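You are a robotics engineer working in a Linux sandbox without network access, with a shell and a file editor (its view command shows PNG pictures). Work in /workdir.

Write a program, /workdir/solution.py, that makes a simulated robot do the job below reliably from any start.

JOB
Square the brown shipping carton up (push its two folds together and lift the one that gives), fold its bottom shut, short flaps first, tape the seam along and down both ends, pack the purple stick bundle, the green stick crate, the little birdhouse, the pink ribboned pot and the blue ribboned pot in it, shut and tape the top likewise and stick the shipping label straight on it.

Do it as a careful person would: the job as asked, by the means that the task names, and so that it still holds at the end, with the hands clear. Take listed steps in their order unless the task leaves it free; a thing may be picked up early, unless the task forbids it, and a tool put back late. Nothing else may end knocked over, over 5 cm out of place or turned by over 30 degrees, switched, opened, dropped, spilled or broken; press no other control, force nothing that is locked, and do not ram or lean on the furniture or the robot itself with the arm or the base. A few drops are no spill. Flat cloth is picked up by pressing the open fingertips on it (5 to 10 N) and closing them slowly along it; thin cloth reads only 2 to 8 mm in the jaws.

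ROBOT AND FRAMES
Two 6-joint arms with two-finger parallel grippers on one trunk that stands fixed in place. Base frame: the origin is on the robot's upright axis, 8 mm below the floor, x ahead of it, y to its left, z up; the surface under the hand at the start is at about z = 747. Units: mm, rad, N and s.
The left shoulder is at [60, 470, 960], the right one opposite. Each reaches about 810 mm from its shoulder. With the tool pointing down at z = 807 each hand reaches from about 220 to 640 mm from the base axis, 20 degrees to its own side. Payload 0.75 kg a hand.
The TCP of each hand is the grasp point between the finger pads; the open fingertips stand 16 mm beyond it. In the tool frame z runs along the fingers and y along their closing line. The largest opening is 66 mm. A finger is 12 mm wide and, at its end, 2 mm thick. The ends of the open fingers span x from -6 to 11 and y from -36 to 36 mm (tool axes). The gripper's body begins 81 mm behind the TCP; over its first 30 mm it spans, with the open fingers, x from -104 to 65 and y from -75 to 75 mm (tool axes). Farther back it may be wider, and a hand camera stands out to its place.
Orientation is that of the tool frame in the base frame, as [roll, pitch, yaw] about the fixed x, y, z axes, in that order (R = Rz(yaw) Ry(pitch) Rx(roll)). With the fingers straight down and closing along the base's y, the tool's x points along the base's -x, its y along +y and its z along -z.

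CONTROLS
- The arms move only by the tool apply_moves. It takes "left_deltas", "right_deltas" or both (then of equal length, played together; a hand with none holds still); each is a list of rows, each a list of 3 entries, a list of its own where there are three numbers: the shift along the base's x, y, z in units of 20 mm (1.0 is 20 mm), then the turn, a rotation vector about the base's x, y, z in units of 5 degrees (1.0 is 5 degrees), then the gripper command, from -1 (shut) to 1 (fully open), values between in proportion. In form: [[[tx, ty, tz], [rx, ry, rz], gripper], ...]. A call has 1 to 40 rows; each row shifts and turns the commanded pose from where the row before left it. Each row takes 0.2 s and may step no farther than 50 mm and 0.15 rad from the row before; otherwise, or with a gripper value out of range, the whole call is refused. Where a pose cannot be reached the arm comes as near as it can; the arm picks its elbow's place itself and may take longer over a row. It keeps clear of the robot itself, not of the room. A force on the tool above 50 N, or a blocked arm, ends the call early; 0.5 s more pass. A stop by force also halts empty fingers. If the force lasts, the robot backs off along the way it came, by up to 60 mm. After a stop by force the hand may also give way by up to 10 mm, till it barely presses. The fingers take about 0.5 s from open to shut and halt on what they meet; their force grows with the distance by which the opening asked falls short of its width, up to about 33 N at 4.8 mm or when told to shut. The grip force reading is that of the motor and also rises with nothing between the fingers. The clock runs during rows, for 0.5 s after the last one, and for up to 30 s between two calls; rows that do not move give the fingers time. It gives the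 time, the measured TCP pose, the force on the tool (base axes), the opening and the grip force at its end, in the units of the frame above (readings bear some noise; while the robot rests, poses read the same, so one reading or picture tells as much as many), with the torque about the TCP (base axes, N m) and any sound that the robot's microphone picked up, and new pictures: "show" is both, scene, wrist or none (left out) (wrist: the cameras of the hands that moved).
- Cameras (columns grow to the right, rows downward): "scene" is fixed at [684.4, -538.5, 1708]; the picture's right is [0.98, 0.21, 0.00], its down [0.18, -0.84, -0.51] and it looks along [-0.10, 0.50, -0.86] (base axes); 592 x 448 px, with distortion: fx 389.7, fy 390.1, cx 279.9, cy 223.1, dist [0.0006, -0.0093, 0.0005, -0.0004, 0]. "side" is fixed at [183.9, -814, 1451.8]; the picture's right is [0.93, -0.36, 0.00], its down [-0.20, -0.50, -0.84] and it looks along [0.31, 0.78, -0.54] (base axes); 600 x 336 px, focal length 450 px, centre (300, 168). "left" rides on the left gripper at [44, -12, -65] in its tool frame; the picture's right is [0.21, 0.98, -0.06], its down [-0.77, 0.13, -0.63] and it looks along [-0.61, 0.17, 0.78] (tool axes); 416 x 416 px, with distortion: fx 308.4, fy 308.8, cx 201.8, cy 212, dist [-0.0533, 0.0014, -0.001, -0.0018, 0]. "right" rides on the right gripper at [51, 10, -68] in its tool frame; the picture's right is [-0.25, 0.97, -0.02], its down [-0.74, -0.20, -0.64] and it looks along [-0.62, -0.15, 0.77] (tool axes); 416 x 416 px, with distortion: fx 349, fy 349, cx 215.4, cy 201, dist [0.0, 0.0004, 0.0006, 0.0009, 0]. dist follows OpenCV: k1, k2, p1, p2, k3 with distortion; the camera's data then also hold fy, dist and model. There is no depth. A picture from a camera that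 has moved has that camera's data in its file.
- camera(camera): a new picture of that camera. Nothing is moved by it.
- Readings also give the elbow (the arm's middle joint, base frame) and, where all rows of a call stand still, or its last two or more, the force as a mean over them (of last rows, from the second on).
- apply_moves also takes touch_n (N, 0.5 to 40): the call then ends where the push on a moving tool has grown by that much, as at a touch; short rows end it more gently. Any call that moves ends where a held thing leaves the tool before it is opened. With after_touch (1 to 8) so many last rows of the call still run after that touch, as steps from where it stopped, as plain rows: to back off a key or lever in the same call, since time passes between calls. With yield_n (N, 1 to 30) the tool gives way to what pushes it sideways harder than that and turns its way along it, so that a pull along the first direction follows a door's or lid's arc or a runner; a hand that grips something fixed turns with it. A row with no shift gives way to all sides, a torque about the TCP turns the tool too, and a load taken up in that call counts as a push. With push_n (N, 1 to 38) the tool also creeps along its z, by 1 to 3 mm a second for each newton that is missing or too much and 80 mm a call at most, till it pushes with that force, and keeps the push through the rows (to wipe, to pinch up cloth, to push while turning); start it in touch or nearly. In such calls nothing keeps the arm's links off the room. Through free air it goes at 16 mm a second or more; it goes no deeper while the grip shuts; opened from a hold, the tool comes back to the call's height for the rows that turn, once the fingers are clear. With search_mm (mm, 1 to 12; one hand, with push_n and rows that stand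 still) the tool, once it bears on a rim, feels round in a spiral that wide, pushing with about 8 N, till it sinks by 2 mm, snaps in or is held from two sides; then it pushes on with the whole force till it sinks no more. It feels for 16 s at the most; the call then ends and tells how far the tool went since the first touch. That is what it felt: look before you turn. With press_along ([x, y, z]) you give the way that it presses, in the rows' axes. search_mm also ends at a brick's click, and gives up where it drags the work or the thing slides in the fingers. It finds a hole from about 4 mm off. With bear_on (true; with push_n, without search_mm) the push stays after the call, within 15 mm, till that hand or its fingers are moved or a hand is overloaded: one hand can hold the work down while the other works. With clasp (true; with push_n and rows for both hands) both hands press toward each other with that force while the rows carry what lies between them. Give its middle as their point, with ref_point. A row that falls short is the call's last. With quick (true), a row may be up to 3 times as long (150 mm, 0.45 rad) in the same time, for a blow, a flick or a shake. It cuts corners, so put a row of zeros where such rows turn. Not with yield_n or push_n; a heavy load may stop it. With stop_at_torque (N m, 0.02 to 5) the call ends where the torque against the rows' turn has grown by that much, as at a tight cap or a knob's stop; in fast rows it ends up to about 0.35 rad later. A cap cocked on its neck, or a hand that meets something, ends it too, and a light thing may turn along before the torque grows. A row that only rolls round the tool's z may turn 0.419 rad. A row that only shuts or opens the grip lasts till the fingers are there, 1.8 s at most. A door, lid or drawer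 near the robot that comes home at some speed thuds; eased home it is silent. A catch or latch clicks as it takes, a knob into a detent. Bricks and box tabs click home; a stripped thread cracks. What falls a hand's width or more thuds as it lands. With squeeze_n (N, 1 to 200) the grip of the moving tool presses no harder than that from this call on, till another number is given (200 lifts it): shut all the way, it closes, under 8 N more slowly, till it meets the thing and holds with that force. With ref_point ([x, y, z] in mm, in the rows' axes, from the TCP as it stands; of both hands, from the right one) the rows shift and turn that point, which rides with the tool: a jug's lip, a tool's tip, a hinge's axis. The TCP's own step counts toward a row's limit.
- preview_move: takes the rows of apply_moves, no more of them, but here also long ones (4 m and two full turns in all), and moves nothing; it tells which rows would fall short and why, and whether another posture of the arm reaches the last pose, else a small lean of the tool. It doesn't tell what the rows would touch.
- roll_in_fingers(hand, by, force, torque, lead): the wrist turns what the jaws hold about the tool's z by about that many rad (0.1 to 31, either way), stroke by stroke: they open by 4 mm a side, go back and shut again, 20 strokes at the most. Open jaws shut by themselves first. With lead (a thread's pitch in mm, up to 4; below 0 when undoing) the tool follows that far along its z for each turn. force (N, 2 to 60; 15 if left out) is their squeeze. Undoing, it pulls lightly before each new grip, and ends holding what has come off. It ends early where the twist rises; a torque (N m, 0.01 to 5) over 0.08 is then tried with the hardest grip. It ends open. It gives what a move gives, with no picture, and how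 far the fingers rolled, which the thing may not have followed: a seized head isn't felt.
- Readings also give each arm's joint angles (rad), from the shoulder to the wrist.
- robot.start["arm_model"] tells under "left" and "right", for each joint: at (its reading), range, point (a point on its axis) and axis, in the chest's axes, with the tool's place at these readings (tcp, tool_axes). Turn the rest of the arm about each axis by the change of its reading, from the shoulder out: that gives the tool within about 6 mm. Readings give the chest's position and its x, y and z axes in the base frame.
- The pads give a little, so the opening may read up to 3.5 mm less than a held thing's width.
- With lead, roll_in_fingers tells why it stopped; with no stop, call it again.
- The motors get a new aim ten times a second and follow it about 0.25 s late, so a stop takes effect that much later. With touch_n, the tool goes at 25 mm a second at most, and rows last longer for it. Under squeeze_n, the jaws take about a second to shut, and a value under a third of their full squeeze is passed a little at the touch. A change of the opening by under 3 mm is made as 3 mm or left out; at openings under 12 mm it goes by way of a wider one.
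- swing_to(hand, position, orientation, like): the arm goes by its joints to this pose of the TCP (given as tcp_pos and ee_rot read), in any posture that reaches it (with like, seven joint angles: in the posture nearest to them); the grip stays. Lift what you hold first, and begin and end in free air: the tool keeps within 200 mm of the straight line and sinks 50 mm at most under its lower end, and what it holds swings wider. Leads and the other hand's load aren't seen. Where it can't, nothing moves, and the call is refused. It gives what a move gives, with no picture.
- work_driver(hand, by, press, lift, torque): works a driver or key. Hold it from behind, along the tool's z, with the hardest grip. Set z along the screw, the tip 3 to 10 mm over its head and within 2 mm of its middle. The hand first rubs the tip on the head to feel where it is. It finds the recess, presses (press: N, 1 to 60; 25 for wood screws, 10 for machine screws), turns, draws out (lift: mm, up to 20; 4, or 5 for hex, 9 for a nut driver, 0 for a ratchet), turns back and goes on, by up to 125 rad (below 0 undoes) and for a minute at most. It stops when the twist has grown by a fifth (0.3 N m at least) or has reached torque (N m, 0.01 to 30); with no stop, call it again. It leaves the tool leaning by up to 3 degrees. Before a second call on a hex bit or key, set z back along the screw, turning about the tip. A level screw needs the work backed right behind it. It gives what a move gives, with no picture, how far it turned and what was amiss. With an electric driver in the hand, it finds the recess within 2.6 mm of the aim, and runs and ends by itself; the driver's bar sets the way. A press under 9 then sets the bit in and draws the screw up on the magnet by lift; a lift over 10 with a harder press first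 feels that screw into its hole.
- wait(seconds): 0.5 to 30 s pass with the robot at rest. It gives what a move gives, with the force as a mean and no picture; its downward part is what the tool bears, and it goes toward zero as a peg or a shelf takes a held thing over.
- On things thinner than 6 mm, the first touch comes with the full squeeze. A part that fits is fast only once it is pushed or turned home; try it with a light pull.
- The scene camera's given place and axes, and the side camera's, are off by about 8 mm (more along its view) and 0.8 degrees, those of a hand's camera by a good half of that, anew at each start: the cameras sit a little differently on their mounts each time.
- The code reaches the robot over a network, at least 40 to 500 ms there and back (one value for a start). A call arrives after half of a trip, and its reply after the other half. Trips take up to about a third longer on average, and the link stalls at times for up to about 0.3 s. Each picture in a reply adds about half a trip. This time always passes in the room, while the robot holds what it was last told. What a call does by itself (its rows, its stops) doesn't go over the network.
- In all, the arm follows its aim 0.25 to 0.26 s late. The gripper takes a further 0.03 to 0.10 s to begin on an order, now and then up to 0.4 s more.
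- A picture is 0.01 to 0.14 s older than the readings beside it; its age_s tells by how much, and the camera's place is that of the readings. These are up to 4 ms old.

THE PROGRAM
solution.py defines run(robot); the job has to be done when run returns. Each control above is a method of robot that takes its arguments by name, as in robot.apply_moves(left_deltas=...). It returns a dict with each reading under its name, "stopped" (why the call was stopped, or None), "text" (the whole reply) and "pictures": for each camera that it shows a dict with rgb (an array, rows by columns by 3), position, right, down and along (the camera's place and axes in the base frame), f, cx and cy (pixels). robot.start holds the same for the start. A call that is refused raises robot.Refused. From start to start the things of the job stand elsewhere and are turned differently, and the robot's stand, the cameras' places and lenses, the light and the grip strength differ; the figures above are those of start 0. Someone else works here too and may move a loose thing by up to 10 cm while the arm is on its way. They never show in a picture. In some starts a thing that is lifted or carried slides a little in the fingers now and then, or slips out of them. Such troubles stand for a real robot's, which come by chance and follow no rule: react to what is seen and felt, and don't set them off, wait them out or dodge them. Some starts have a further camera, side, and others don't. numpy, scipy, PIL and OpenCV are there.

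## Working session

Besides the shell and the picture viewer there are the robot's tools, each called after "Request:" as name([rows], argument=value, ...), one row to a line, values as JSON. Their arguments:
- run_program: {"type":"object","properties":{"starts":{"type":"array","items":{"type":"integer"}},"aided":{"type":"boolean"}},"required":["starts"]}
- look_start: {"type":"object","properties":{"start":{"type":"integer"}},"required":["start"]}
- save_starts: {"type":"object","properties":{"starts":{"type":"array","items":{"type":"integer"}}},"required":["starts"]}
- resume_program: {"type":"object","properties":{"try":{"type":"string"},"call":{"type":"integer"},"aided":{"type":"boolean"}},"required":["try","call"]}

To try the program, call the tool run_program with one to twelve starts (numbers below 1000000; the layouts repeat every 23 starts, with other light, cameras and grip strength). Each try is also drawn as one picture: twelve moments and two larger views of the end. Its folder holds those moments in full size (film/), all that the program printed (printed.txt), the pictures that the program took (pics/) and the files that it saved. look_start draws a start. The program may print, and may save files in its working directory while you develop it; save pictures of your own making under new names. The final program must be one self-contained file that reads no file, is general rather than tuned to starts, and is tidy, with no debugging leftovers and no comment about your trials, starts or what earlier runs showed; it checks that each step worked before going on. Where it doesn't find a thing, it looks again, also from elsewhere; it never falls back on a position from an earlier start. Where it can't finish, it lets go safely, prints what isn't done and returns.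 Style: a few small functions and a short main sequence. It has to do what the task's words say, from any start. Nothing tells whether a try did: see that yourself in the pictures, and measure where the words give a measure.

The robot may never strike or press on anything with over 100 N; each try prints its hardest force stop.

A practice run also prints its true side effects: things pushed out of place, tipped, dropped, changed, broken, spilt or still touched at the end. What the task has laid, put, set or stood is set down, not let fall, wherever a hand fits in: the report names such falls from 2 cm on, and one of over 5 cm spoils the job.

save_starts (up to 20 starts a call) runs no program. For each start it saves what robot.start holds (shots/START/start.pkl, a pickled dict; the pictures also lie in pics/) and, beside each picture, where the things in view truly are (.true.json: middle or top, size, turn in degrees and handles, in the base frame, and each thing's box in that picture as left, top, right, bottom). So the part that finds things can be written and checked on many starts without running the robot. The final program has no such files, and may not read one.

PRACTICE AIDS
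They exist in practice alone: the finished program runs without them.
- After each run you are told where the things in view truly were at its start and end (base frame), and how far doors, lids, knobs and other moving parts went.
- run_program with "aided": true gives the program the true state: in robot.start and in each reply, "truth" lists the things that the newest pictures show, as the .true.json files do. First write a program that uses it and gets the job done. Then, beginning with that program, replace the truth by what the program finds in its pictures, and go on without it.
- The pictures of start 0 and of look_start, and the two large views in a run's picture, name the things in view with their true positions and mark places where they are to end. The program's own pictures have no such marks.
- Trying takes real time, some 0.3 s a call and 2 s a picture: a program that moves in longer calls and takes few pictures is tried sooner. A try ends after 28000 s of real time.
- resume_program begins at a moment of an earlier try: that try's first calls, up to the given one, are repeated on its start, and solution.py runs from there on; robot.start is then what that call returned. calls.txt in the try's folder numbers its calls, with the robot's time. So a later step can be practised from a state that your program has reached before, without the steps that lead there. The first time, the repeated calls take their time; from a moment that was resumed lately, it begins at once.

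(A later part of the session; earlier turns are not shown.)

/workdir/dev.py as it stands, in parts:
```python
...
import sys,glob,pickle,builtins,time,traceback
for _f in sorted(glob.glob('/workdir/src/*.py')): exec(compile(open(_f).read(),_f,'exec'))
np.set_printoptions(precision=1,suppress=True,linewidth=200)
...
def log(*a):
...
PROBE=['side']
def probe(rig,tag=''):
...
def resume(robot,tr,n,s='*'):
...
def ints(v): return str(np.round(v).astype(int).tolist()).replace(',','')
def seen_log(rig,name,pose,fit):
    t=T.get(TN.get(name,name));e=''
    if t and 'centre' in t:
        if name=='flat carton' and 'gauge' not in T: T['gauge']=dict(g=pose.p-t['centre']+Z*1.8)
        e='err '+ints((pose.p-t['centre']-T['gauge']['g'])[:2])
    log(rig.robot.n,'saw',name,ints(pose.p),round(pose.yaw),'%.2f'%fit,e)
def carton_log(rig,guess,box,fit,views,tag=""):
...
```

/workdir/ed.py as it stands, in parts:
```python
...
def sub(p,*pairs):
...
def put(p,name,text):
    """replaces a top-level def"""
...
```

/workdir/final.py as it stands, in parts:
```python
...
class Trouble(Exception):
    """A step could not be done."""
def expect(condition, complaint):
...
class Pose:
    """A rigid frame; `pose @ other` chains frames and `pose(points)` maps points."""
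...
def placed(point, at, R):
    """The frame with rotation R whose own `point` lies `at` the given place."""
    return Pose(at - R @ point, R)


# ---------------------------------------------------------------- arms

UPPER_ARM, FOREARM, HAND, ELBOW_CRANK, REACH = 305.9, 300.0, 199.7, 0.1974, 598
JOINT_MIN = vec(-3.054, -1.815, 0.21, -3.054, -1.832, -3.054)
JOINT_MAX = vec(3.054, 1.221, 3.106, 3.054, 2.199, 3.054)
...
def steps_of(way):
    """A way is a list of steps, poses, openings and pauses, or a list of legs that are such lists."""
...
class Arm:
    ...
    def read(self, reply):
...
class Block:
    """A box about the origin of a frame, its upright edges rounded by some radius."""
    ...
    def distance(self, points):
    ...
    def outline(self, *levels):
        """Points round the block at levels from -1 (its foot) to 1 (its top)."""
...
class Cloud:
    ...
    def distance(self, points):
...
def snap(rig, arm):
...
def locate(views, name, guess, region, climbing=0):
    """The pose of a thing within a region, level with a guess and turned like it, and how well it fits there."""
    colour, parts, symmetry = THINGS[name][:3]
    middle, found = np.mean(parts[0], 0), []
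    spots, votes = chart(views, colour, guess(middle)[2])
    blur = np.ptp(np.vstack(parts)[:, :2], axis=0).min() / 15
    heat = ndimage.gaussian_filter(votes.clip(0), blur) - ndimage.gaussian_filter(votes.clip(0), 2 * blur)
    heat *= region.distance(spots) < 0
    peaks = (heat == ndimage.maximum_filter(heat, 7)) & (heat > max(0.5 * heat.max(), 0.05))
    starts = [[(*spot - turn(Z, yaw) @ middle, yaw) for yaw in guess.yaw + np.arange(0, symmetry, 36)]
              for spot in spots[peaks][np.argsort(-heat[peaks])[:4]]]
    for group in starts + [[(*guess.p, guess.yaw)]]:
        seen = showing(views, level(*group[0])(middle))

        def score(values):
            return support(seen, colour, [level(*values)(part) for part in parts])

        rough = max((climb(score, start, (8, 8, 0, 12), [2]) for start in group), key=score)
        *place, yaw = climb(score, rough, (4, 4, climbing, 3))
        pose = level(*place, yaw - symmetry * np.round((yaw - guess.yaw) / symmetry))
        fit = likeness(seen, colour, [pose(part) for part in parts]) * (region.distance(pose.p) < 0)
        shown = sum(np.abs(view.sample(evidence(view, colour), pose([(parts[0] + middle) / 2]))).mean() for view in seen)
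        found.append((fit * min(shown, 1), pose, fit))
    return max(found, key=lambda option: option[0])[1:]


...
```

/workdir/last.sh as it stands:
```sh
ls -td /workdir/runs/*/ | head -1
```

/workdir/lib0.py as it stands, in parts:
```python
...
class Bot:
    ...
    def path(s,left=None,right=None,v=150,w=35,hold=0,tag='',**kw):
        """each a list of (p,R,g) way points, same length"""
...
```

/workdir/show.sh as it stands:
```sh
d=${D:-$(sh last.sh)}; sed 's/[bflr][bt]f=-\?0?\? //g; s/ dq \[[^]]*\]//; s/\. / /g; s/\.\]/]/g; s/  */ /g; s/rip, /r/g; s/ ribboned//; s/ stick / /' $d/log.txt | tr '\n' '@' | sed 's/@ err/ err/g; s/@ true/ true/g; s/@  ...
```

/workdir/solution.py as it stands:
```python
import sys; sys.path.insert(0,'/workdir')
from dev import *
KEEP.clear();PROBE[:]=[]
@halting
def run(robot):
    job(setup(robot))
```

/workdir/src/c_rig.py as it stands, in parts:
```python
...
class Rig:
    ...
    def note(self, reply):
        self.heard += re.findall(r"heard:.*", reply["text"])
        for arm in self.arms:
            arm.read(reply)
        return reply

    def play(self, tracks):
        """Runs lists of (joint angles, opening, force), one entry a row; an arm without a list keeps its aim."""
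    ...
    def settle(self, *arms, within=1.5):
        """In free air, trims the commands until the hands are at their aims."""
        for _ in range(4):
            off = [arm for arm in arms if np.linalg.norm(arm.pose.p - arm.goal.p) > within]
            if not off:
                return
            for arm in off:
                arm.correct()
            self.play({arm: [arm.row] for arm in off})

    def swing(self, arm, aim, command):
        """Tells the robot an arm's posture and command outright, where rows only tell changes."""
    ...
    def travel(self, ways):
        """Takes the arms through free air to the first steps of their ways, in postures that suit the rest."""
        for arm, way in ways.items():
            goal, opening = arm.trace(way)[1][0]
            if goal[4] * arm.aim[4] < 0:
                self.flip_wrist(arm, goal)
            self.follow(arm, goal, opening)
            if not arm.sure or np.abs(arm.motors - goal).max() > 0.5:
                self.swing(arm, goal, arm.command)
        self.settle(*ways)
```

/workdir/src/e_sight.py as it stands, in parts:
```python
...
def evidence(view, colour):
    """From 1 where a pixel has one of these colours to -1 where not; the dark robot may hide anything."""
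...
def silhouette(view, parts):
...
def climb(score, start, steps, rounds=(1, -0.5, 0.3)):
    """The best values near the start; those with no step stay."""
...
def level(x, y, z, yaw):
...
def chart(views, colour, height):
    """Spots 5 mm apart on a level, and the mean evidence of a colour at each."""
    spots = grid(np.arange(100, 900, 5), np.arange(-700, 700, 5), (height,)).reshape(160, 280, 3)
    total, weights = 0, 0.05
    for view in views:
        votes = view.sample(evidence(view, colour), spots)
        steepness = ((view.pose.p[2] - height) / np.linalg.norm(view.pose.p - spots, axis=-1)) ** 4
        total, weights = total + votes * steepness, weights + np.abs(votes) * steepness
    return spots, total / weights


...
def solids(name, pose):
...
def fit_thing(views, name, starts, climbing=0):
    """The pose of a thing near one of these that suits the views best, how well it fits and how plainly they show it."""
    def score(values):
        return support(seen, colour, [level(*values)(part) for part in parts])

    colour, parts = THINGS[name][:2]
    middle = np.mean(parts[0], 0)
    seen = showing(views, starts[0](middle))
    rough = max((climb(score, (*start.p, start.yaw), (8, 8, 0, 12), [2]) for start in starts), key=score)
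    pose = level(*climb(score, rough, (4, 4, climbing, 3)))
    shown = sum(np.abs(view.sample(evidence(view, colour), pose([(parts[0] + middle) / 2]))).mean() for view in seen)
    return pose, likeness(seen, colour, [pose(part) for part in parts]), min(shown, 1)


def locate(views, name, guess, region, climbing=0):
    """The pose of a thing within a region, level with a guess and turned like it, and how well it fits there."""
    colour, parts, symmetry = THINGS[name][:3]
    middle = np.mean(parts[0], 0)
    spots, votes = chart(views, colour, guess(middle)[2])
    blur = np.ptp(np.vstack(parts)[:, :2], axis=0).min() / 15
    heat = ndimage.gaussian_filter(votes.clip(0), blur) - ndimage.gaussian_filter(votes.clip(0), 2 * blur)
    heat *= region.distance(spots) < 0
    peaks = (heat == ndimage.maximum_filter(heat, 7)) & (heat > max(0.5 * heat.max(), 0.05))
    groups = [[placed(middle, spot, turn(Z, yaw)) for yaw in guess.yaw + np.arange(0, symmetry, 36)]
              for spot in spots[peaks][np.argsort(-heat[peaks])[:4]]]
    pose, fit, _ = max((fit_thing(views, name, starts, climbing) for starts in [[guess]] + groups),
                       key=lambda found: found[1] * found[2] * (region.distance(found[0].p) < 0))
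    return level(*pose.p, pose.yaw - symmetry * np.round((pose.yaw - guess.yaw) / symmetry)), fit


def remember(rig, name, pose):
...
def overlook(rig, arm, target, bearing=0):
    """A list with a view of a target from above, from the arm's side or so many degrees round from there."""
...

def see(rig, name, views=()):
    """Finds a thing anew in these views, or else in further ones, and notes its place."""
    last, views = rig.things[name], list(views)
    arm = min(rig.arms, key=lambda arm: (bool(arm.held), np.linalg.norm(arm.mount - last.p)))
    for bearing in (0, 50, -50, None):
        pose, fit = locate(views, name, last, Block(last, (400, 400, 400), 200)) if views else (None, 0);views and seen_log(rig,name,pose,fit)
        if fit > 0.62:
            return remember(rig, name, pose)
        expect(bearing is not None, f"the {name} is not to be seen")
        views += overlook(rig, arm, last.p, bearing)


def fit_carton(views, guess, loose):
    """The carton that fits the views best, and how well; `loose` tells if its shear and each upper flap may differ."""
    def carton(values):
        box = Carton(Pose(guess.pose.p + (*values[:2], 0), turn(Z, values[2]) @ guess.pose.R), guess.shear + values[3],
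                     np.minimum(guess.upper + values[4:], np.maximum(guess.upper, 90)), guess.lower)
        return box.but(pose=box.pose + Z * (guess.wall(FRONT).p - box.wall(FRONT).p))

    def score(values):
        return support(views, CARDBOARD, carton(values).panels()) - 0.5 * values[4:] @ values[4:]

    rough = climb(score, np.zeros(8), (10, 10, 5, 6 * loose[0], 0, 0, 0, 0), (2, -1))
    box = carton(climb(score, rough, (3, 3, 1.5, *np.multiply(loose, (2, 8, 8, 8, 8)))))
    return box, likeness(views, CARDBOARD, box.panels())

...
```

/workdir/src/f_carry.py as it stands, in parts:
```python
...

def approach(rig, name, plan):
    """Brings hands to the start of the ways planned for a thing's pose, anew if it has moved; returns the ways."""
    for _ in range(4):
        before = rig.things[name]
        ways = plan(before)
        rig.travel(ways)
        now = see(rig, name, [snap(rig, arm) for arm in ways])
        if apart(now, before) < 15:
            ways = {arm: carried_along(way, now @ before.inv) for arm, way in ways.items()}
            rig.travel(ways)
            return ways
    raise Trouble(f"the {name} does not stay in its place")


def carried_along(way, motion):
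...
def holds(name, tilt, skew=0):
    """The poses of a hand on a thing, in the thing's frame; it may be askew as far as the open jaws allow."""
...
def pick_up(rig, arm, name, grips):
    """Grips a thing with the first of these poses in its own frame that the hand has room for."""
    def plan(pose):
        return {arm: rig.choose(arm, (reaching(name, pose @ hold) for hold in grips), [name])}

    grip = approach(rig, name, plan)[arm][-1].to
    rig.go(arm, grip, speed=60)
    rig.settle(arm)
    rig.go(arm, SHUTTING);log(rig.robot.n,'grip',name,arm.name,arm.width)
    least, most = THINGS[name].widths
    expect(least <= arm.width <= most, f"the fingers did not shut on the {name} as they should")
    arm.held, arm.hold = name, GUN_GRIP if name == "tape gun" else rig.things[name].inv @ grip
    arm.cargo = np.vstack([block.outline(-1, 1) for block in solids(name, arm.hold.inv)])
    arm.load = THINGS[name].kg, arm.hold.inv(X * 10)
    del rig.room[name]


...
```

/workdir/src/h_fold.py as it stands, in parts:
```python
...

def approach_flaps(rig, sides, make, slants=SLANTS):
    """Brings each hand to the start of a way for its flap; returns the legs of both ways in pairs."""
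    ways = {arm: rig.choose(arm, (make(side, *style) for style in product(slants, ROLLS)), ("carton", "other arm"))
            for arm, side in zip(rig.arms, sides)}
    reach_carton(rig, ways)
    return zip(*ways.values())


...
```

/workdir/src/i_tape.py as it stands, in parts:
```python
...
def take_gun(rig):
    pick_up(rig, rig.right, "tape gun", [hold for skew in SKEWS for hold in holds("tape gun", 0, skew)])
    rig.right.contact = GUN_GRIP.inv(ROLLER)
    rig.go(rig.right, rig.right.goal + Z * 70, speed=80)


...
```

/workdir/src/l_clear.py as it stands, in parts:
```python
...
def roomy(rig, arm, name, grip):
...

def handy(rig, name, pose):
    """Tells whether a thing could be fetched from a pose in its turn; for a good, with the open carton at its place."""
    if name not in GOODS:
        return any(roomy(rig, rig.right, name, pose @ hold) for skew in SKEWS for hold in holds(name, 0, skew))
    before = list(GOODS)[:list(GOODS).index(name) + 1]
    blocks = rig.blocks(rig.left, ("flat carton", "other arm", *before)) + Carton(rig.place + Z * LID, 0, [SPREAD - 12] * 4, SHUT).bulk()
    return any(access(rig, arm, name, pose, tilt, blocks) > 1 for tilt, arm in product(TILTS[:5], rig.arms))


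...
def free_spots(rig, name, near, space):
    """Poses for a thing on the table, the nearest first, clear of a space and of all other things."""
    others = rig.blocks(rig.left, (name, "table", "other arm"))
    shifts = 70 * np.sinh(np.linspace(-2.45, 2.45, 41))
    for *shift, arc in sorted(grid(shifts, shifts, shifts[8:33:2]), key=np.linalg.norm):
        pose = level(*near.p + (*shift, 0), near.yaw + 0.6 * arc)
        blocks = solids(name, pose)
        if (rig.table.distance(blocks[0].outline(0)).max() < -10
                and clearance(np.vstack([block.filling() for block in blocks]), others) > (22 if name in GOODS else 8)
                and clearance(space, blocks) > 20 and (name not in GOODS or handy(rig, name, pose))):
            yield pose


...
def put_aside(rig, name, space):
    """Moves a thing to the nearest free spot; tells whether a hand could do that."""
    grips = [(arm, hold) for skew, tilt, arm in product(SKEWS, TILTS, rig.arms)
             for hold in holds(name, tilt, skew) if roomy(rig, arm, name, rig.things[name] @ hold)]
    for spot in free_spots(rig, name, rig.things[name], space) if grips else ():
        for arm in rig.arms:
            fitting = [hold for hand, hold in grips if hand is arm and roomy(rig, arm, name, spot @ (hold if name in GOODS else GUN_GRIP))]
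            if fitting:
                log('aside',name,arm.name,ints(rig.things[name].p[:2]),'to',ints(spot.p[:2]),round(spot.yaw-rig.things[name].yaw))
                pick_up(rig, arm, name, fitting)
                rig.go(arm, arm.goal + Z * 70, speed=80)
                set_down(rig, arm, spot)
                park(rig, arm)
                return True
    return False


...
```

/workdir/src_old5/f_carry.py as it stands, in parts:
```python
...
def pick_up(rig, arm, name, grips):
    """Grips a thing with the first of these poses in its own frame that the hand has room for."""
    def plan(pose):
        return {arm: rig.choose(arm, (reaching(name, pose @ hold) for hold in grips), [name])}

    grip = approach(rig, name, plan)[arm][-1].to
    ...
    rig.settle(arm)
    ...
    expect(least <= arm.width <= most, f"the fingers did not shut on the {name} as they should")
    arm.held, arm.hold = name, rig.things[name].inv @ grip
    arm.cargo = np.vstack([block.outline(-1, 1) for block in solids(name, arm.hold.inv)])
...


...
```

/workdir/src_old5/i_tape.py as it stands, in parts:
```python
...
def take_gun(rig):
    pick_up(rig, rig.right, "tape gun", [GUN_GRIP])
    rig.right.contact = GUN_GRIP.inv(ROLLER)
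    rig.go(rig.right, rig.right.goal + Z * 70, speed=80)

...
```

```bash
cd /workdir && cat > /tmp/p2.py <<'E'
import sys; sys.path.insert(0,'/workdir')
from ed import *
sub('e_','''    colour, parts = THINGS[name][:2]
''','''    colour, parts, symmetry = THINGS[name][:3]
''','''    pose = level(*climb(score, rough, (4, 4, climbing, 3)))
''','''    *place, yaw = climb(score, rough, (4, 4, climbing, 3))
    pose = level(*place, yaw - symmetry * np.round((yaw - starts[0].yaw) / symmetry))
''','''    pose, fit, _ = max((fit_thing(views, name, starts, climbing) for starts in [[guess]] + groups),
                       key=lambda found: found[1] * found[2] * (region.distance(found[0].p) < 0))
    return level(*pose.p, pose.yaw - symmetry * np.round((pose.yaw - guess.yaw) / symmetry)), fit
''','''    found = [fit_thing(views, name, starts, climbing) for starts in [[guess]] + groups if views]
    return max((one for one in found if region.distance(one[0].p) < 0), key=lambda one: one[1] * one[2], default=(guess, 0))[:2]
''','''    total, weights = 0, 0.05
''','''    total, weights = np.zeros((160, 280)), 0.05
''')
put('e_','see','''
def see(rig, name, views=()):
    """Finds a thing anew and notes its place; unless these views show it where it was, further ones are taken."""
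    last, views = rig.things[name], list(views)
    if views:
        pose, fit, _ = fit_thing(views, name, [last]);seen_log(rig,name,pose,fit)
        if fit > 0.62 and apart(pose, last) < 15:
            return remember(rig, name, pose)
    arm = min(rig.arms, key=lambda arm: (bool(arm.held) or arm.force.any(), np.linalg.norm(arm.mount - last.p)))
    for bearing in (0, 50, -50):
        views += overlook(rig, arm, last.p, bearing)
        pose, fit = locate(views, name, last, Block(last, (400, 400, 400), 200));seen_log(rig,name,pose,fit,'+')
        if fit > 0.62:
            return remember(rig, name, pose)
    raise Trouble(f"the {name} is not to be seen")


def strays(rig, views):
    """The goods whose colour these views show where there should be none of them."""
    def astray(view, colour):
        known = silhouette(view, [block.outline(-1, 1) for item in rig.things.items() for block in solids(*item)])
        return (evidence(view, colour)[cv2.dilate(known, np.ones((31, 31))) == 0] > 0.9).sum() > 400

    return [name for name in GOODS if name not in rig.packed and any(astray(view, THINGS[name].colour) for view in views)]
''')
sub('dev.py','def seen_log(rig,name,pose,fit):','def seen_log(rig,name,pose,fit,tag=""):',"log(rig.robot.n,'saw',name","log(rig.robot.n,'saw'+tag,name")
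put('f_','apart','')
sub('a_','''    return Pose(at - R @ point, R)
''','''    return Pose(at - R @ point, R)


def apart(a, b):
    """How far two poses differ, in mm at a hand's width from their origins."""
    return np.linalg.norm(a.p - b.p) + 50 * np.linalg.norm(a.R - b.R)
''')
put('f_','approach','''
def approach(rig, name, plan):
    """Brings hands to the start of the ways planned for a thing's pose, anew if things have moved; returns the ways."""
    for _ in range(4):
        before = dict(rig.things)
        ways = plan(before[name])
        rig.travel(ways)
        views = [snap(rig, arm) for arm in ways]
        if max(apart(see(rig, one, views), before[one]) for one in {name, *strays(rig, views)}) < 15:
            ways = {arm: carried_along(way, rig.things[name] @ before[name].inv) for arm, way in ways.items()}
            rig.travel(ways)
            return ways
    raise Trouble(f"the {name} does not stay in its place")
''')
sub('f_','''name, GUN_GRIP if name == "tape gun" else rig.things[name].inv @ grip''','''name, rig.things[name].inv @ grip''')
sub('i_','''[hold for skew in SKEWS for hold in holds("tape gun", 0, skew)])
''','''[GUN_GRIP])
    expect(rig.right.width < 22.7, "the tape gun sits askew in the fingers")
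''')
sub('l_','''def handy(rig, name, pose):''','''def handy(rig, name, pose, doubt=0):''',
'''any(roomy(rig, rig.right, name, pose @ hold) for skew in SKEWS for hold in holds(name, 0, skew))''',
'''all(roomy(rig, rig.right, name, pose @ hold) for skew in (-doubt, doubt) for hold in holds(name, 0, skew))''',
'''blocks) > 1 for tilt''','''blocks) > doubt / 2 - 1 for tilt''',
'''(name not in GOODS or handy(rig, name, pose))):''','''handy(rig, name, pose, 6)):''',
'''spot @ (hold if name in GOODS else GUN_GRIP))''','''spot @ hold)''')
E
python3 /tmp/p2.py; cat an18.py | head -30
```

```text
from dev import *
import os
def load(s):
    f=f'/workdir/tmp/cal{s}.pkl'
    if not os.path.exists(f):
        d=pickle.load(open(sorted(glob.glob(f'/workdir/runs/*_start{s}/survey.pkl'))[-1],'rb'))
        d['spots']=calibrate(d['arms'],d['V']);pickle.dump(d,open(f,'wb'))
    return pickle.load(open(f,'rb'))
def mont(ims,cols,path='/workdir/tmp/m.png',scale=1):
    ims=[cv2.resize(i if i.ndim==3 else np.dstack([i]*3),None,fx=scale,fy=scale,interpolation=cv2.INTER_AREA if scale<1 else cv2.INTER_CUBIC) for i in ims]
    while len(ims)%cols: ims.append(ims[0]*0)
    cv2.imwrite(path,np.vstack([np.hstack(ims[i:i+cols]) for i in range(0,len(ims),cols)])[...,::-1])
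def crop(v,p,r,n=120,im=None):
    c=v.project(np.array(p,float));k=r*v.focal[0]/np.linalg.norm(v.pose.p-p)*2/n
    return cv2.warpAffine(v.rgb if im is None else im,np.array([[k,0,c[0]-k*n/2],[0,k,c[1]-k*n/2]]),(n,n),flags=cv2.WARP_INVERSE_MAP|cv2.INTER_CUBIC)
if __name__=='__main__':
    import dev;dev.log=print
    for s in sys.argv[1:]: t=time.time();d=load(s);print(s,len(d['V']),'%.0f s'%(time.time()-t),flush=True)
```

```bash
cd /workdir && cat > res.py <<'E'
"""res.py TRY START MARK 'code' : writes a solution.py that resumes"""
import sys
t,s,n,code=sys.argv[1:5]
open('/workdir/solution.py','w').write(f'''import sys; sys.path.insert(0,'/workdir')
from dev import *
import dev
KEEP.clear();PROBE[:]=[]
@halting
def run(robot):
    rig=resume(robot,{t},{n},{s})[0]
'''+''.join('    '+l+'\n' for l in code.split('\n')))
E
D=runs/086_start14 sh show.sh | tail -12; D=runs/086_start16 sh show.sh | tail -8;  D=runs/086_start18 sh show.sh | tail -12; ls runs/086_start14/pics | grep -c side; ls runs/086_start16/pics | grep -c side;ls runs/086_start18/pics | grep -c side
(OMP_NUM_THREADS=1 nohup python3 an21.py 12 13 14 15 16 17 18 19 20 21 22 > tmp/stock.txt 2>&1 &)
python3 res.py 86 14 293 "PROBE[:]=['scene']
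left,right=rig.arms
box = rig.carton.but(pose=rig.place + Z * (rig.carton.pose.p - rig.place.p), shear=0)
enter, tuck, leave = approach_flaps(rig, (LEFT, RIGHT), partial(tucking, rig.carton, box))
steps(rig,dict(zip(rig.arms,enter)),speed=60)
rig.both([t[:3] for t in tuck]);probe(rig,'pinched')
steps(rig,dict(zip(rig.arms,[t[3:] for t in tuck])),speed=60)"
```

```text
 ~ 262 left hand out of reach, approached as far as the arm can: row 5 (row 5: the arm would meet the robot's body; short by 6.0 mm and 0.017 rad)
 ~ 263 left hand out of reach, approached as far as the arm can: row 1 (row 1: the arm would meet the robot's body; short by 6.0 mm and 0.017 rad)
 ~ 264 left hand out of reach, approached as far as the arm can: row 1 (row 1: the arm would meet the robot's body; short by 5.0 mm and 0.017 rad)
268 near 0.97
269 flap 2.5
293 box [378 -39 870] moved [-2 -11] 1 shear 19 [0 3 -1 0] 0.98 4 true lsr=7 bw=110 walls off [1 0 -1] [0 1 -1] [0 -1 -1] [1 1 -1]
== mark 293 3 standing it up 40s clock 587
303 near 0.93
!! STOP call 305 stopped in row 22 (right hand): the held thing left the tool; the commanded pose is now the measured one
318 box [336 19 870] moved [-44 47] 11 shear 0 [25 55 -5 95] 0.89 2 true rbf=-10 lsr=7 ftf=3 bw=104 walls off [19 -25 -7] [-7 9 -7] [7 -8 -1]
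!! STOP call 322 stopped in row 12 (left hand): the force on the tool passed its limit at 50 N (the readings are from after the
HALT Halt() [16, 6, 120, 44, 14, 111, 67, 54, 26, 31]
272 near 0.96
273 flap 2.8
301 box [371 -53 879] moved [-9 -25] 0 shear 18 [-1 5 0 -2] 0.98 4 true bw=109 walls off [1 -1 -1] [0 1 -1] [1 0 -1] [0 0 -1]
== mark 301 3 standing it up 47s clock 682
307 near 0.85
319 box [380 -32 879] moved [0 -4] -1 shear 0 [-1 55 1 95] 0.97 2 true lbf=50 rbf=95 bw=90 walls off [2 -1 -1] [0 1 -1] [2 1 -1] [1 0 -1]
!! STOP call 330 stopped in row 3 (right hand): the force on the tool passed its limit at 50 N (the readings are from after the
HALT Halt() [16, 6, 120, 44, 14, 116, 28, 54, 26, 31]
stowage 8.5 l-30[36 -72 -45]
771 saw blue pot [331 360 739] 0 0.94 err [-2 1]
776 grip blue pot left 50.0
 stowed True [3 0 31] tilt 0
809 box [368 -16 791] moved [0 0] -0 shear 0 [-42 -40 -41 -37] 0.95 4 true lsr=7 btf=-40 ltf=-39 ftf=-40 rtf=-37 bw=92 walls off [1 -3 0] [0 1 0] [-2 -2 0] [2 1 0]
== mark 809 6 packing it 351s clock 1588
819 near 0.94
842 box [370 -14 791] moved [2 2] -0 shear 0 [-6 -39 -12 -37] 0.95 4 true lsr=7 btf=-10 ltf=-39 ftf=-6 rtf=-37 bw=92 walls off [2 -2 0] [0 1 0] [0 -1 0] [2 1 0]
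852 near 0.95
868 box [380 -28 791] moved [0 0] -1 shear 0 [-6 55 -11 95] 0.96 2 true lsr=7 btf=-11 ltf=50 ftf=-7 rtf=96 bw=92 walls off [3 -2 -1] [0 3 0] [2 1 -1]
!! STOP call 882 stopped in row 16 (right hand): the force on the tool passed its limit at 50 N (the readings are from after th
HALT Halt() [16, 6, 120, 44, 14, 115, 28, 54, 26, 31]
2
2
2
```

Request:
resume_program(try="086_start14", call=293, aided=true)

```text
start 14: the program ran to its end; ended at 623 s after 36 calls; force stops 0; side effects: pc carton is still touched; pc carton right is still touched; pc carton right bottom is still touched; picture: runs/087_start14/film.png
truly, at the start (base frame, mm): brown shipping carton middle [386.0, 37.0, 732.0], turned -91.0 degrees; purple stick bundle middle [316.0, 257.0, 742.0], turned -125.0 degrees; brown shipping carton inside top [341.0, 38.0, 819.0], turned -91.0 degrees; green stick crate middle [396.0, 263.0, 746.0], turned -105.0 degrees; little birdhouse middle [528.0, 343.0, 761.0], turned 27.0 degrees; pink ribboned pot middle [372.0, 377.0, 761.0], turned 89.0 degrees; blue ribboned pot middle [613.0, 141.0, 761.0], turned -29.0 degrees; shipping label middle [611.0, -391.0, 806.0], turned -98.0 degrees; brown shipping carton back bottom flap middle [288.0, -130.0, 742.0], turned to 0.0 degrees (shut 90.0, open 0.0); brown shipping carton back wall middle [382.0, -132.0, 742.0], turned to 178.0 degrees (shut 90.0, open 0.0); brown shipping carton front bottom flap middle [292.0, 40.0, 732.0], turned to 0.0 degrees (shut 90.0, open 0.0); brown shipping carton left bottom flap middle [297.0, 75.0, 739.0], turned to 0.0 degrees (shut 90.0, open 0.0); brown shipping carton left wall middle [387.0, 72.0, 739.0], turned to 2.0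 degrees (shut 90.0, open 0.0); brown shipping carton back top flap middle [475.0, -135.0, 742.0], turned to 0.0 degrees (shut 90.0, open 0.0); brown shipping carton front top flap middle [479.0, 35.0, 732.0], turned to 0.0 degrees (shut 90.0, open 0.0); brown shipping carton left top flap middle [476.0, 70.0, 739.0], turned to 0.0 degrees (shut 90.0, open 0.0)
truly, at the end (base frame, mm): brown shipping carton middle [258.0, -8.0, 875.0], turned -47.0 degrees; purple stick bundle middle [316.0, 257.0, 742.0], turned -125.0 degrees; brown shipping carton inside top [321.0, 47.0, 923.0], turned -47.0 degrees; green stick crate middle [396.0, 263.0, 746.0], turned -105.0 degrees; little birdhouse middle [528.0, 343.0, 761.0], turned 27.0 degrees; pink ribboned pot middle [372.0, 377.0, 761.0], turned 89.0 degrees; blue ribboned pot middle [636.0, 144.0, 761.0], turned -28.0 degrees; shipping label middle [611.0, -391.0, 806.0], turned -98.0 degrees; brown shipping carton right bottom flap middle [423.0, -76.0, 957.0], turned to -8.1 degrees (shut 90.0, open 0.0); brown shipping carton right wall middle [420.0, -62.0, 868.0], turned to 70.2 degrees (shut 90.0, open 0.0); brown shipping carton back bottom flap middle [418.0, 54.0, 972.0], turned to -1.3 degrees (shut 90.0, open 0.0); brown shipping carton back wall middle [416.0, 62.0, 879.0], turned to 109.8 degrees (shut 90.0, open 0.0); brown shipping carton front bottom flap middle [259.0, -16.0, 968.0], turned to -0.0 degrees (shut 90.0, open 0.0); brown shipping carton left bottom flap middle [255.0, 109.0, 975.0], turned to -0.9 degrees (shut 90.0, open 0.0); brown shipping carton right top flap middle [419.0, -55.0, 779.0], turned to 0.0 degrees (shut 90.0, open 0.0); brown shipping carton left wall middle [254.0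, 116.0, 885.0], turned to 70.2 degrees (shut 90.0, open 0.0)
truly, parts that move: brown shipping carton back bottom flap turns from 90 (shut) to 0 (open) degrees: 0 at the start, -3 to 0.1 on the way, -1.3 at the end; brown shipping carton back wall turns from 90 (shut) to 0 (open) degrees: 178 at the start, 97 to 178 on the way, 109.8 at the end; brown shipping carton front bottom flap turns from 90 (shut) to 0 (open) degrees: 0 at the start, 0 to 0 on the way, -0 at the end; brown shipping carton left bottom flap turns from 90 (shut) to 0 (open) degrees: 0 at the start, -1 to 0 on the way, -0.9 at the end; brown shipping carton left wall turns from 90 (shut) to 0 (open) degrees: 2 at the start, 2 to 83 on the way, 70.2 at the end; brown shipping carton back top flap turns from 90 (shut) to 0 (open) degrees: 0 at the start, 0 to 1.1 on the way, 1.1 at the end; brown shipping carton front top flap turns from 90 (shut) to 0 (open) degrees: 0 at the start, 0 to 2.2 on the way, 1.2 at the end; brown shipping carton left top flap turns from 90 (shut) to 0 (open) degrees: 0 at the start, 0 to 0 on the way, 0 at the end
```

```bash
cd /workdir && sh show.sh; ls runs/087_start14/pics | grep png | head -30; cat tmp/stock.txt
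```

```text
303 near 0.93
## 305 [298, -63, 867] -56.0 90 lsr=7? bw=110 err [ 2 -3 23] [0 1 0] [44.5, 44.9]
## 307 [298, -63, 867] -56.0 90 lsr=7? bw=110 err [ 4 -2 21] [-0 -0 0] [44.5, 44.9]
## 309 [298, -63, 867] -56.0 90 lsr=7? bw=110 err [ 4 -4 21] [ 0 -1 0] [44.5, 44.9]
## 311 pinched [298, -63, 867] -56.0 90 lsr=7? bw=110 err [ 4 -4 21] [ 0 -1 0] [0.0, 2.4]
## 313 [298, -82, 867] -52.0 90 lsr=7? bw=97 err [ 6 -5 19] [-2 0 1] [0.0, 2.4]
## 315 [289, -68, 867] -51.0 90 lsr=7? bw=98 err [ 5 -2 20] [ 1 -1 3] [0.0, 2.4]
## 317 [288, -68, 867] -51.0 90 rbf=5 lsr=7? bw=98 err [ 6 -3 19] [-3 2 2] [29.5, 30.6]
## 319 [282, -56, 867] -50.0 90 rbf=7 lsr=7? bw=103 err [ 7 -4 18] [ 1 -2 2] [32.5, 33.8]
## 321 [272, -32, 867] -50.0 90 rbf=5 lsr=7? bw=112 err [ 6 -1 16] [ 6 -7 0] [32.5, 33.9]
## 323 [259, 8, 867] -51.0 90 lsr=7? bw=120 err [ 5 -1 9] [-1 -1 2] [25.9, 24.1]
## 325 [257, 6, 869] -49.0 90 rbf=-14 lsr=7? bw=114 err [ 4 -1 9] [-1 -1 6] [16.3, 16.6]
## 327 [262, 2, 873] -49.0 89 rbf=-12 lsr=7? bw=113 err [3 3 7] [ 4 -1 8] [16.3, 16.5]
## 329 [258, -8, 875] -47.0 87 rbf=-8 lsr=7? bw=110 err [ 6 -2 13] [ 1 -2 0] [16.3, 16.1]
335_right.png
344_left.png
346_right.png
348_scene.png
350_scene.png
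352_scene.png
354_scene.png
356_scene.png
358_scene.png
360_scene.png
362_scene.png
364_scene.png
366_scene.png
368_scene.png
370_scene.png
372_scene.png
Traceback (most recent call last):
  File "/workdir/an21.py", line 21, in <module>
    o=[];dev.log=lambda *a:o.append(a[2][:2]+' '+a[5]+a[6][3:]);rig=stocked(s,True);print(s,T['gauge']['g'],*o)
                                                                    ~~~~~~~^^^^^^^^
  File "/workdir/an21.py", line 6, in stocked
    d=load(s);T.clear();T.update(d['T']);rig=setup(FakeRobot(0));T.clear();T.update(d['T']);rig.left,rig.right=rig.arms=d['arms']
  File "/workdir/an18.py", line 7, in load
    d['spots']=calibrate(d['arms'],d['V']);pickle.dump(d,open(f,'wb'))
               ~~~~~~~~~^^^^^^^^^^^^^^^^^^
  File "/workdir/src/d_camera.py", line 125, in calibrate
    misses(x, used);log('cal',used.sum(),len(used),'%.2f'%np.median(np.abs(misses(x,used))),*[np.degrees(a.offsets) for a in arms])
                    ~~~^^^^^^^^^^^^^^^^^^^^^^^^^^^^^^^^^^^^^^^^^^^^^^^^^^^^^^^^^^^^^^^^^^^^^^^^^^^^^^^^^^^^^^^^^^^^^^^^^^^^^^^^^^^^
  File "/workdir/an21.py", line 21, in <lambda>
    o=[];dev.log=lambda *a:o.append(a[2][:2]+' '+a[5]+a[6][3:]);rig=stocked(s,True);print(s,T['gauge']['g'],*o)
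                                    ~~~~^^^^
TypeError: 'int' object is not subscriptable
```

View /workdir/runs/087_start14/film.png

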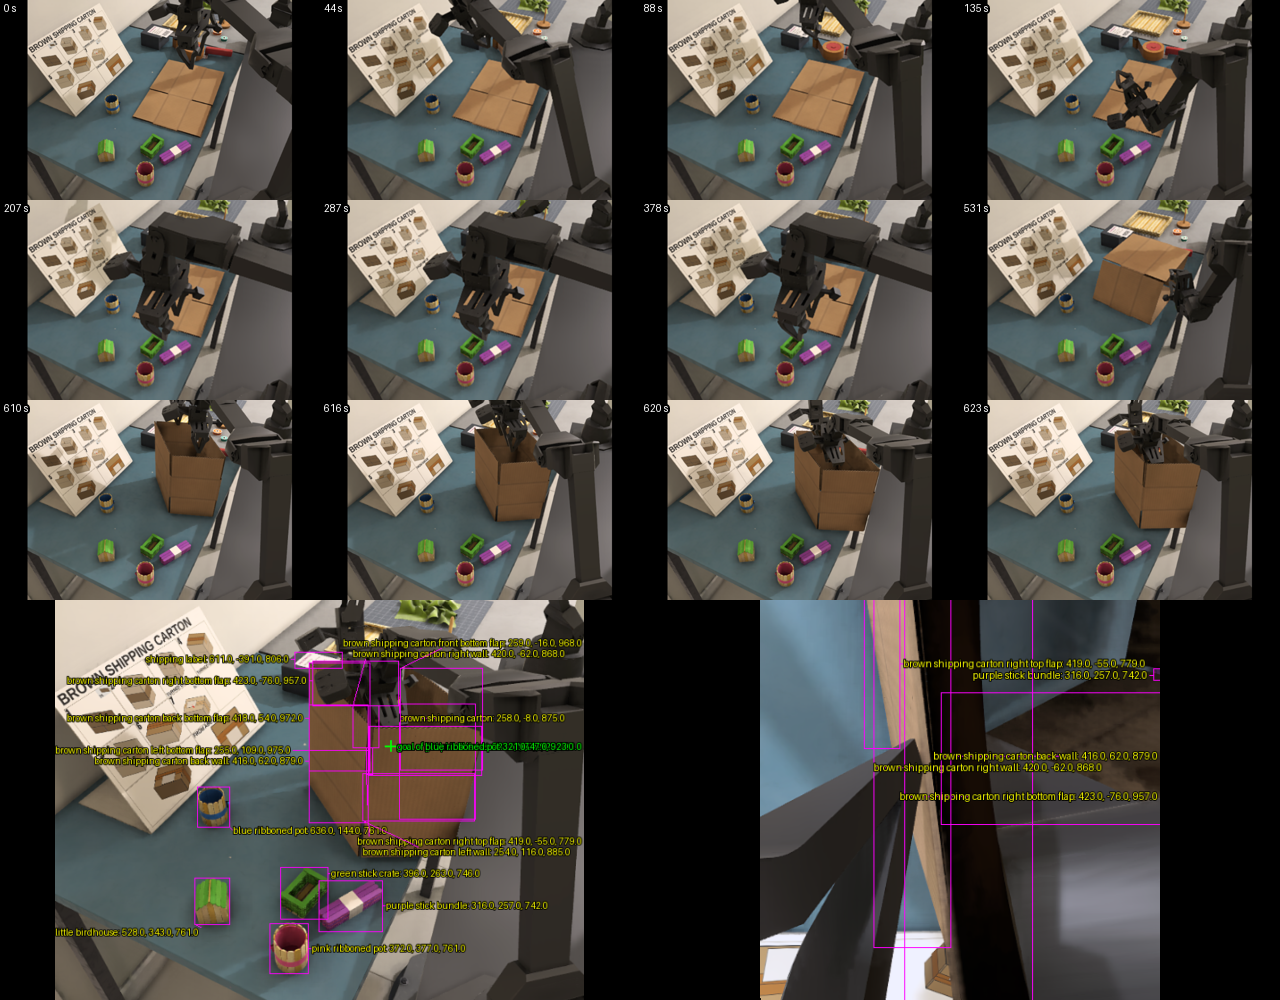

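```bash
cd /workdir && cat > /tmp/p3.py <<'E'
import sys; sys.path.insert(0,'/workdir')
from ed import *
sub('c_','''            arm.read(reply)
''','''            arm.read(reply)
            arm.sure &= f"{arm.name} hand out of reach" not in reply["text"]
''','''            self.play({arm: [arm.row] for arm in off})
''','''            self.play({arm: [arm.row] for arm in off})
            arms = [arm for arm in arms if arm.sure]
''','''or np.abs(arm.motors - goal).max() > 0.5:''','''or np.abs(arm.motors - goal).max() > 0.5 or apart(arm.pose, arm.goal) > 18:''')
sub('an21.py',"o.append(a[2][:2]+' '+a[5]+a[6][3:])","a[0]!='cal' and o.append(a[2][:2]+' '+a[5]+a[6][3:])")
E
python3 /tmp/p3.py; (OMP_NUM_THREADS=1 nohup python3 an21.py 12 13 14 15 16 17 18 19 20 21 22 > tmp/stock.txt 2>&1 &)
cat >> dev.py <<'E'
def stepwise():
    """braced moves step by step with forces logged"""
    g=globals();old=g['braced']
    def braced(rig,arm,way,**pace):
        for step in steps_of(way):
            old(rig,arm,step,**pace);probe(rig);log('      err F',*[ints(rig.robot.last[a.name+'_contact_force']) for a in rig.arms])
    g['braced']=braced
E
python3 res.py 86 16 301 "PROBE[:]=['scene'];stepwise()
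fold_shut(rig)"
```

```text
(no output)
```

Request:
resume_program(try="086_start16", call=301, aided=true)

```text
start 16: the program ran to its end; ended at 831 s after 84 calls; force stops 0; side effects: pc carton back bottom is still touched; pc carton front bottom is still touched; picture: runs/088_start16/film.png
truly, at the start (base frame, mm): brown shipping carton middle [384.0, 20.0, 739.0], turned -96.0 degrees; purple stick bundle middle [402.0, 236.0, 749.0], turned 18.0 degrees; brown shipping carton inside top [339.0, 25.0, 826.0], turned -96.0 degrees; green stick crate middle [511.0, 323.0, 753.0], turned 30.0 degrees; little birdhouse middle [654.0, 341.0, 768.0], turned 2.0 degrees; pink ribboned pot middle [608.0, 270.0, 768.0], turned 102.0 degrees; blue ribboned pot middle [604.0, 122.0, 768.0], turned -81.0 degrees; shipping label middle [721.0, -366.0, 812.0], turned -83.0 degrees; brown shipping carton back wall middle [365.0, -149.0, 749.0], turned to 178.0 degrees (shut 90.0, open 0.0); brown shipping carton back bottom flap middle [272.0, -138.0, 749.0], turned to 0.0 degrees (shut 90.0, open 0.0); brown shipping carton right wall middle [361.0, -184.0, 742.0], turned to 2.0 degrees (shut 90.0, open 0.0); brown shipping carton right bottom flap middle [272.0, -174.0, 742.0], turned to -0.0 degrees (shut 90.0, open 0.0); brown shipping carton back top flap middle [458.0, -159.0, 749.0], turned to 0.0 degrees (shut 90.0, open 0.0); brown shipping carton front bottom flap middle [290.0, 30.0, 739.0], turned to 0.0 degrees (shut 90.0, open 0.0); brown shipping carton left wall middle [388.0, 55.0, 746.0], turned to 2.0 degrees (shut 90.0, open 0.0); brown shipping carton left bottom flap middle [298.0, 65.0, 746.0], turned to 0.0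 degrees (shut 90.0, open 0.0)
truly, at the end (base frame, mm): brown shipping carton middle [316.0, -81.0, 874.0], turned -53.0 degrees; purple stick bundle middle [402.0, 236.0, 749.0], turned 18.0 degrees; brown shipping carton inside top [385.0, -28.0, 918.0], turned -53.0 degrees; green stick crate middle [511.0, 323.0, 753.0], turned 30.0 degrees; little birdhouse middle [654.0, 341.0, 768.0], turned 2.0 degrees; pink ribboned pot middle [608.0, 270.0, 768.0], turned 102.0 degrees; blue ribboned pot middle [630.0, 104.0, 768.0], turned -82.0 degrees; shipping label middle [721.0, -366.0, 812.0], turned -83.0 degrees; brown shipping carton left bottom flap middle [338.0, 31.0, 920.0], turned to 90.0 degrees (shut 90.0, open 0.0); brown shipping carton left wall middle [313.0, 66.0, 874.0], turned to 87.7 degrees (shut 90.0, open 0.0); brown shipping carton front bottom flap middle [350.0, -55.0, 924.0], turned to 90.3 degrees (shut 90.0, open 0.0); brown shipping carton back bottom flap middle [423.0, -7.0, 924.0], turned to 90.3 degrees (shut 90.0, open 0.0); brown shipping carton back wall middle [458.0, 19.0, 874.0], turned to 92.3 degrees (shut 90.0, open 0.0); brown shipping carton left top flap middle [313.0, 66.0, 784.0], turned to 0.0 degrees (shut 90.0, open 0.0); brown shipping carton right bottom flap middle [436.0, -93.0, 920.0], turned to 90.0 degrees (shut 90.0, open 0.0); brown shipping carton front top flap middle [317.0, -80.0, 780.0], turned to 1.8 degrees (shut 90.0, open 0.0)
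truly, parts that move: brown shipping carton back wall turns from 90 (shut) to 0 (open) degrees: 178 at the start, 90.1 to 178 on the way, 92.3 at the end; brown shipping carton back bottom flap turns from 90 (shut) to 0 (open) degrees: 0 at the start, -4 to 90.3 on the way, 90.3 at the end; brown shipping carton right wall turns from 90 (shut) to 0 (open) degrees: 2 at the start, 2 to 89.9 on the way, 87.7 at the end; brown shipping carton right bottom flap turns from 90 (shut) to 0 (open) degrees: -0 at the start, -0 to 94.5 on the way, 90 at the end; brown shipping carton back top flap turns from 90 (shut) to 0 (open) degrees: 0 at the start, -0.1 to 2.4 on the way, 2.4 at the end; brown shipping carton front bottom flap turns from 90 (shut) to 0 (open) degrees: 0 at the start, 0 to 90.3 on the way, 90.3 at the end; brown shipping carton left wall turns from 90 (shut) to 0 (open) degrees: 2 at the start, 2 to 89.9 on the way, 87.7 at the end; brown shipping carton left bottom flap turns from 90 (shut) to 0 (open) degrees: 0 at the start, 0 to 95.2 on the way, 90 at the end
```

```bash
cd /workdir && sh show.sh; python3 res.py 86 18 809 "PROBE[:]=['scene'];stepwise()
fold_shut(rig)"
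```

```text
310 near 0.85
## 312 enter [286, -73, 874] -57.0 90 bw=109 err [ 0 -1 1] [ 1 -0 1] [45.0, 44.9]
## 314 tucked [304, -75, 874] -58.0 90 lbf=95 rbf=94 bw=90 err [-2 0 -3] [-2 0 -1] [16.0, 15.4]
323 box [379 -32 879] moved [-1 -4] -0 shear 0 [-1 55 1 95] 0.97 2 true lbf=50 rbf=94 bw=91 walls off [2 -1 -1] [0 1 -1] [1 1 -1] [0 0 -1]
## 332 fork [302, -78, 877] -56.0 90 bbf=26 lbf=92 rbf=94 bw=92 err [-3 2 1] [-1 1 3] [10.3, 15.2]
## 336 [302, -79, 879] -56.0 90 bbf=27 lbf=92 rbf=94 bw=92 err [-2 2 2] [ 1 0 -2] [10.6, 0.0] err F [-5 10 20] [1 0 6]
## 338 [302, -79, 879] -56.0 90 bbf=27 lbf=92 rbf=94 bw=92 err [-2 2 2] [-2 1 -1] [10.4, 0.0] err F [-5 11 21] [1 2 6]
## 340 [302, -78, 880] -57.0 90 bbf=28 fbf=5 lbf=92 rbf=94 bw=92 err [-2 2 2] [-1 -0 -1] [10.4, 0.0] err F [-5 7 22] [-7 -9 0]
## 342 [306, -78, 880] -56.0 90 bbf=28 fbf=18 lbf=92 rbf=94 bw=92 err [-1 3 2] [-1 -1 -2] [10.0, 0.0] err F [3 8 20] [-14 -13 0]
## 344 [306, -78, 880] -56.0 90 bbf=29 fbf=34 lbf=92 rbf=94 bw=92 err [-1 3 2] [-1 -2 -3] [9.6, 0.0] err F [2 10 22] [-13 -13 0]
## 346 [306, -78, 880] -56.0 90 bbf=29 fbf=51 lbf=92 rbf=94 bw=92 err [-1 3 2] [-1 -2 -5] [9.6, 0.0] err F [4 5 18] [-12 -13 2]
## 348 [307, -78, 880] -56.0 90 bbf=29 fbf=70 lbf=92 rbf=94 bw=92 err [-1 2 3] [-0 -3 -7] [9.6, 0.0] err F [3 5 18] [-12 -13 3]
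## 350 [307, -78, 880] -56.0 90 bbf=29 fbf=87 lbf=92 rbf=94 bw=92 err [-0 3 3] [ 0 -3 -9] [9.6, 0.0] err F [2 5 16] [-10 -12 5]
## 352 [310, -76, 880] -56.0 90 bbf=30 lbf=92 rbf=94 bw=92 err [2 4 2] [ 0 -3 3] [9.7, 0.0] err F [-1 8 16] [-1 -5 20]
## 354 [310, -76, 880] -56.0 90 bbf=29 lbf=92 rbf=93 bw=92 err [2 5 2] [ 1 -3 2] [9.7, 0.0] err F [2 6 14] [2 1 26]
## 355 front [310, -76, 880] -56.0 90 bbf=29 lbf=92 rbf=93 bw=92 err [2 5 2] [ 1 -3 2] [9.7, 0.0]
## 357 [316, -81, 874] -53.0 90 bbf=15 lbf=92 rbf=93 bw=92 err [1 0 1] [ 5 -8 -3] [20.2, 0.0] err F [-3 -1 -10] [2 -3 21]
## 359 [316, -81, 874] -53.0 90 bbf=15 lbf=92 rbf=93 bw=92 err [ 4 -0 2] [ 5 -8 -3] [66.0, 0.0] err F [0 1 -7] [3 -4 22]
## 361 [316, -81, 874] -53.0 90 bbf=15 rbf=93 bw=92 err [ 0 -0 1] [ 5 -8 -3] [66.0, 0.0] err F [3 3 -5] [4 -4 21]
## 363 [316, -81, 874] -53.0 90 bbf=24 bw=92 err [1 0 1] [ 5 -8 -3] [66.0, 0.0] err F [11 -10 -4] [-4 -8 19]
## 365 [316, -81, 874] -53.0 90 bbf=47 bw=92 err [-3 -4 2] [ 5 -8 -3] [66.0, 0.0] err F [6 -4 8] [0 -6 21]
## 367 [316, -81, 874] -53.0 90 bbf=66 bw=92 err [-6 -3 -5] [ 6 -8 -3] [66.0, 0.0] err F [3 -5 10] [-2 -6 20]
## 369 [316, -81, 874] -53.0 90 bbf=84 bw=92 err [-5 0 -9] [ 6 -8 -3] [66.0, 0.0] err F [2 -3 10] [-3 -7 17]
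## 371 [316, -81, 874] -53.0 90 bw=92 err [-5 1 -4] [ 6 -8 -3] [65.6, 0.0] err F [0 -2 14] [3 -4 21]
## 373 [316, -81, 874] -53.0 90 bw=92 err [-3 3 -2] [ 5 -8 -3] [66.0, 0.0] err F [2 -1 29] [2 -5 20]
## 375 shut [316, -81, 874] -53.0 90 bw=92 err [-3 3 -2] [ 1 -4 3] [66.0, 0.0]
385 box [389 -35 879] moved [10 -3] 5 shear 0 [90 90 89 90] 0.98 2 true bw=92 walls off [4 -5 -1] [-1 1 -1] [1 -3 -1]
```

Request:
resume_program(try="086_start18", call=809, aided=true)

```text
start 18: the program ran to its end; ended at 1785 s after 123 calls; force stops 0; side effects: pc carton back top is still touched; pc carton front top is still touched; picture: runs/089_start18/film.png
truly, at the start (base frame, mm): brown shipping carton middle [452.0, 81.0, 737.0], turned -116.0 degrees; purple stick bundle middle [492.0, 294.0, 747.0], turned 3.0 degrees; brown shipping carton inside top [412.0, 100.0, 824.0], turned -116.0 degrees; green stick crate middle [344.0, 274.0, 751.0], turned 174.0 degrees; little birdhouse middle [615.0, 180.0, 766.0], turned -106.0 degrees; pink ribboned pot middle [515.0, 364.0, 766.0], turned 72.0 degrees; blue ribboned pot middle [405.0, 358.0, 766.0], turned 121.0 degrees; shipping label middle [586.0, -337.0, 810.0], turned -110.0 degrees; brown shipping carton back wall middle [379.0, -72.0, 747.0], turned to 178.0 degrees (shut 90.0, open 0.0); brown shipping carton back bottom flap middle [294.0, -32.0, 747.0], turned to 0.0 degrees (shut 90.0, open 0.0); brown shipping carton back top flap middle [463.0, -113.0, 747.0], turned to 0.0 degrees (shut 90.0, open 0.0); brown shipping carton front bottom flap middle [368.0, 121.0, 737.0], turned to 0.0 degrees (shut 90.0, open 0.0); brown shipping carton left wall middle [468.0, 112.0,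 744.0], turned to 2.0 degrees (shut 90.0, open 0.0); brown shipping carton left bottom flap middle [386.0, 151.0, 744.0], turned to 0.0 degrees (shut 90.0, open 0.0); brown shipping carton front top flap middle [537.0, 40.0, 737.0], turned to 0.0 degrees (shut 90.0, open 0.0); brown shipping carton left top flap middle [549.0, 73.0, 744.0], turned to 0.0 degrees (shut 90.0, open 0.0)
truly, at the end (base frame, mm): brown shipping carton middle [462.0, 28.0, 787.0], turned -52.0 degrees; purple stick bundle middle [367.0, 3.0, 754.0], turned 172.0 degrees; brown shipping carton inside top [394.0, -26.0, 743.0], turned -52.0 degrees; green stick crate middle [413.0, -89.0, 758.0], turned 96.0 degrees; little birdhouse middle [376.0, 60.0, 773.0], turned -9.0 degrees; pink ribboned pot middle [343.0, -48.0, 771.0], turned -66.0 degrees; blue ribboned pot middle [474.0, -60.0, 773.0], turned 115.0 degrees; shipping label middle [586.0, -337.0, 810.0], turned -110.0 degrees; brown shipping carton left top flap middle [345.0, 36.0, 834.0], turned to 90.0 degrees (shut 90.0, open 0.0); brown shipping carton left wall middle [319.0, 70.0, 787.0], turned to 89.9 degrees (shut 90.0, open 0.0); brown shipping carton back top flap middle [360.0, -53.0, 838.0], turned to 90.3 degrees (shut 90.0, open 0.0); brown shipping carton front top flap middle [428.0, 1.0, 838.0], turned to 90.3 degrees (shut 90.0, open 0.0); brown shipping carton left bottom flap middle [346.0, 36.0, 741.0], turned to 89.7 degrees (shut 90.0, open 0.0); brown shipping carton back wall middle [326.0, -79.0, 787.0], turned to 90.1 degrees (shut 90.0, open 0.0); brown shipping carton back bottom flap middle [360.0, -53.0, 737.0], turned to 90.0 degrees (shut 90.0, open 0.0); brown shipping carton front bottom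 flap middle [428.0, 1.0, 737.0], turned to 90.0 degrees (shut 90.0, open 0.0)
truly, parts that move: brown shipping carton back wall turns from 90 (shut) to 0 (open) degrees: 178 at the start, 90 to 178 on the way, 90.1 at the end; brown shipping carton back bottom flap turns from 90 (shut) to 0 (open) degrees: 0 at the start, -4.1 to 90.3 on the way, 90 at the end; brown shipping carton back top flap turns from 90 (shut) to 0 (open) degrees: 0 at the start, -80.9 to 90.3 on the way, 90.3 at the end; brown shipping carton front bottom flap turns from 90 (shut) to 0 (open) degrees: 0 at the start, 0 to 90.3 on the way, 90 at the end; brown shipping carton left wall turns from 90 (shut) to 0 (open) degrees: 2 at the start, 2 to 90 on the way, 89.9 at the end; brown shipping carton left bottom flap turns from 90 (shut) to 0 (open) degrees: 0 at the start, 0 to 96.5 on the way, 89.7 at the end; brown shipping carton front top flap turns from 90 (shut) to 0 (open) degrees: 0 at the start, -81.5 to 90.3 on the way, 90.3 at the end; brown shipping carton left top flap turns from 90 (shut) to 0 (open) degrees: 0 at the start, -80.3 to 96.5 on the way, 90 at the end
```

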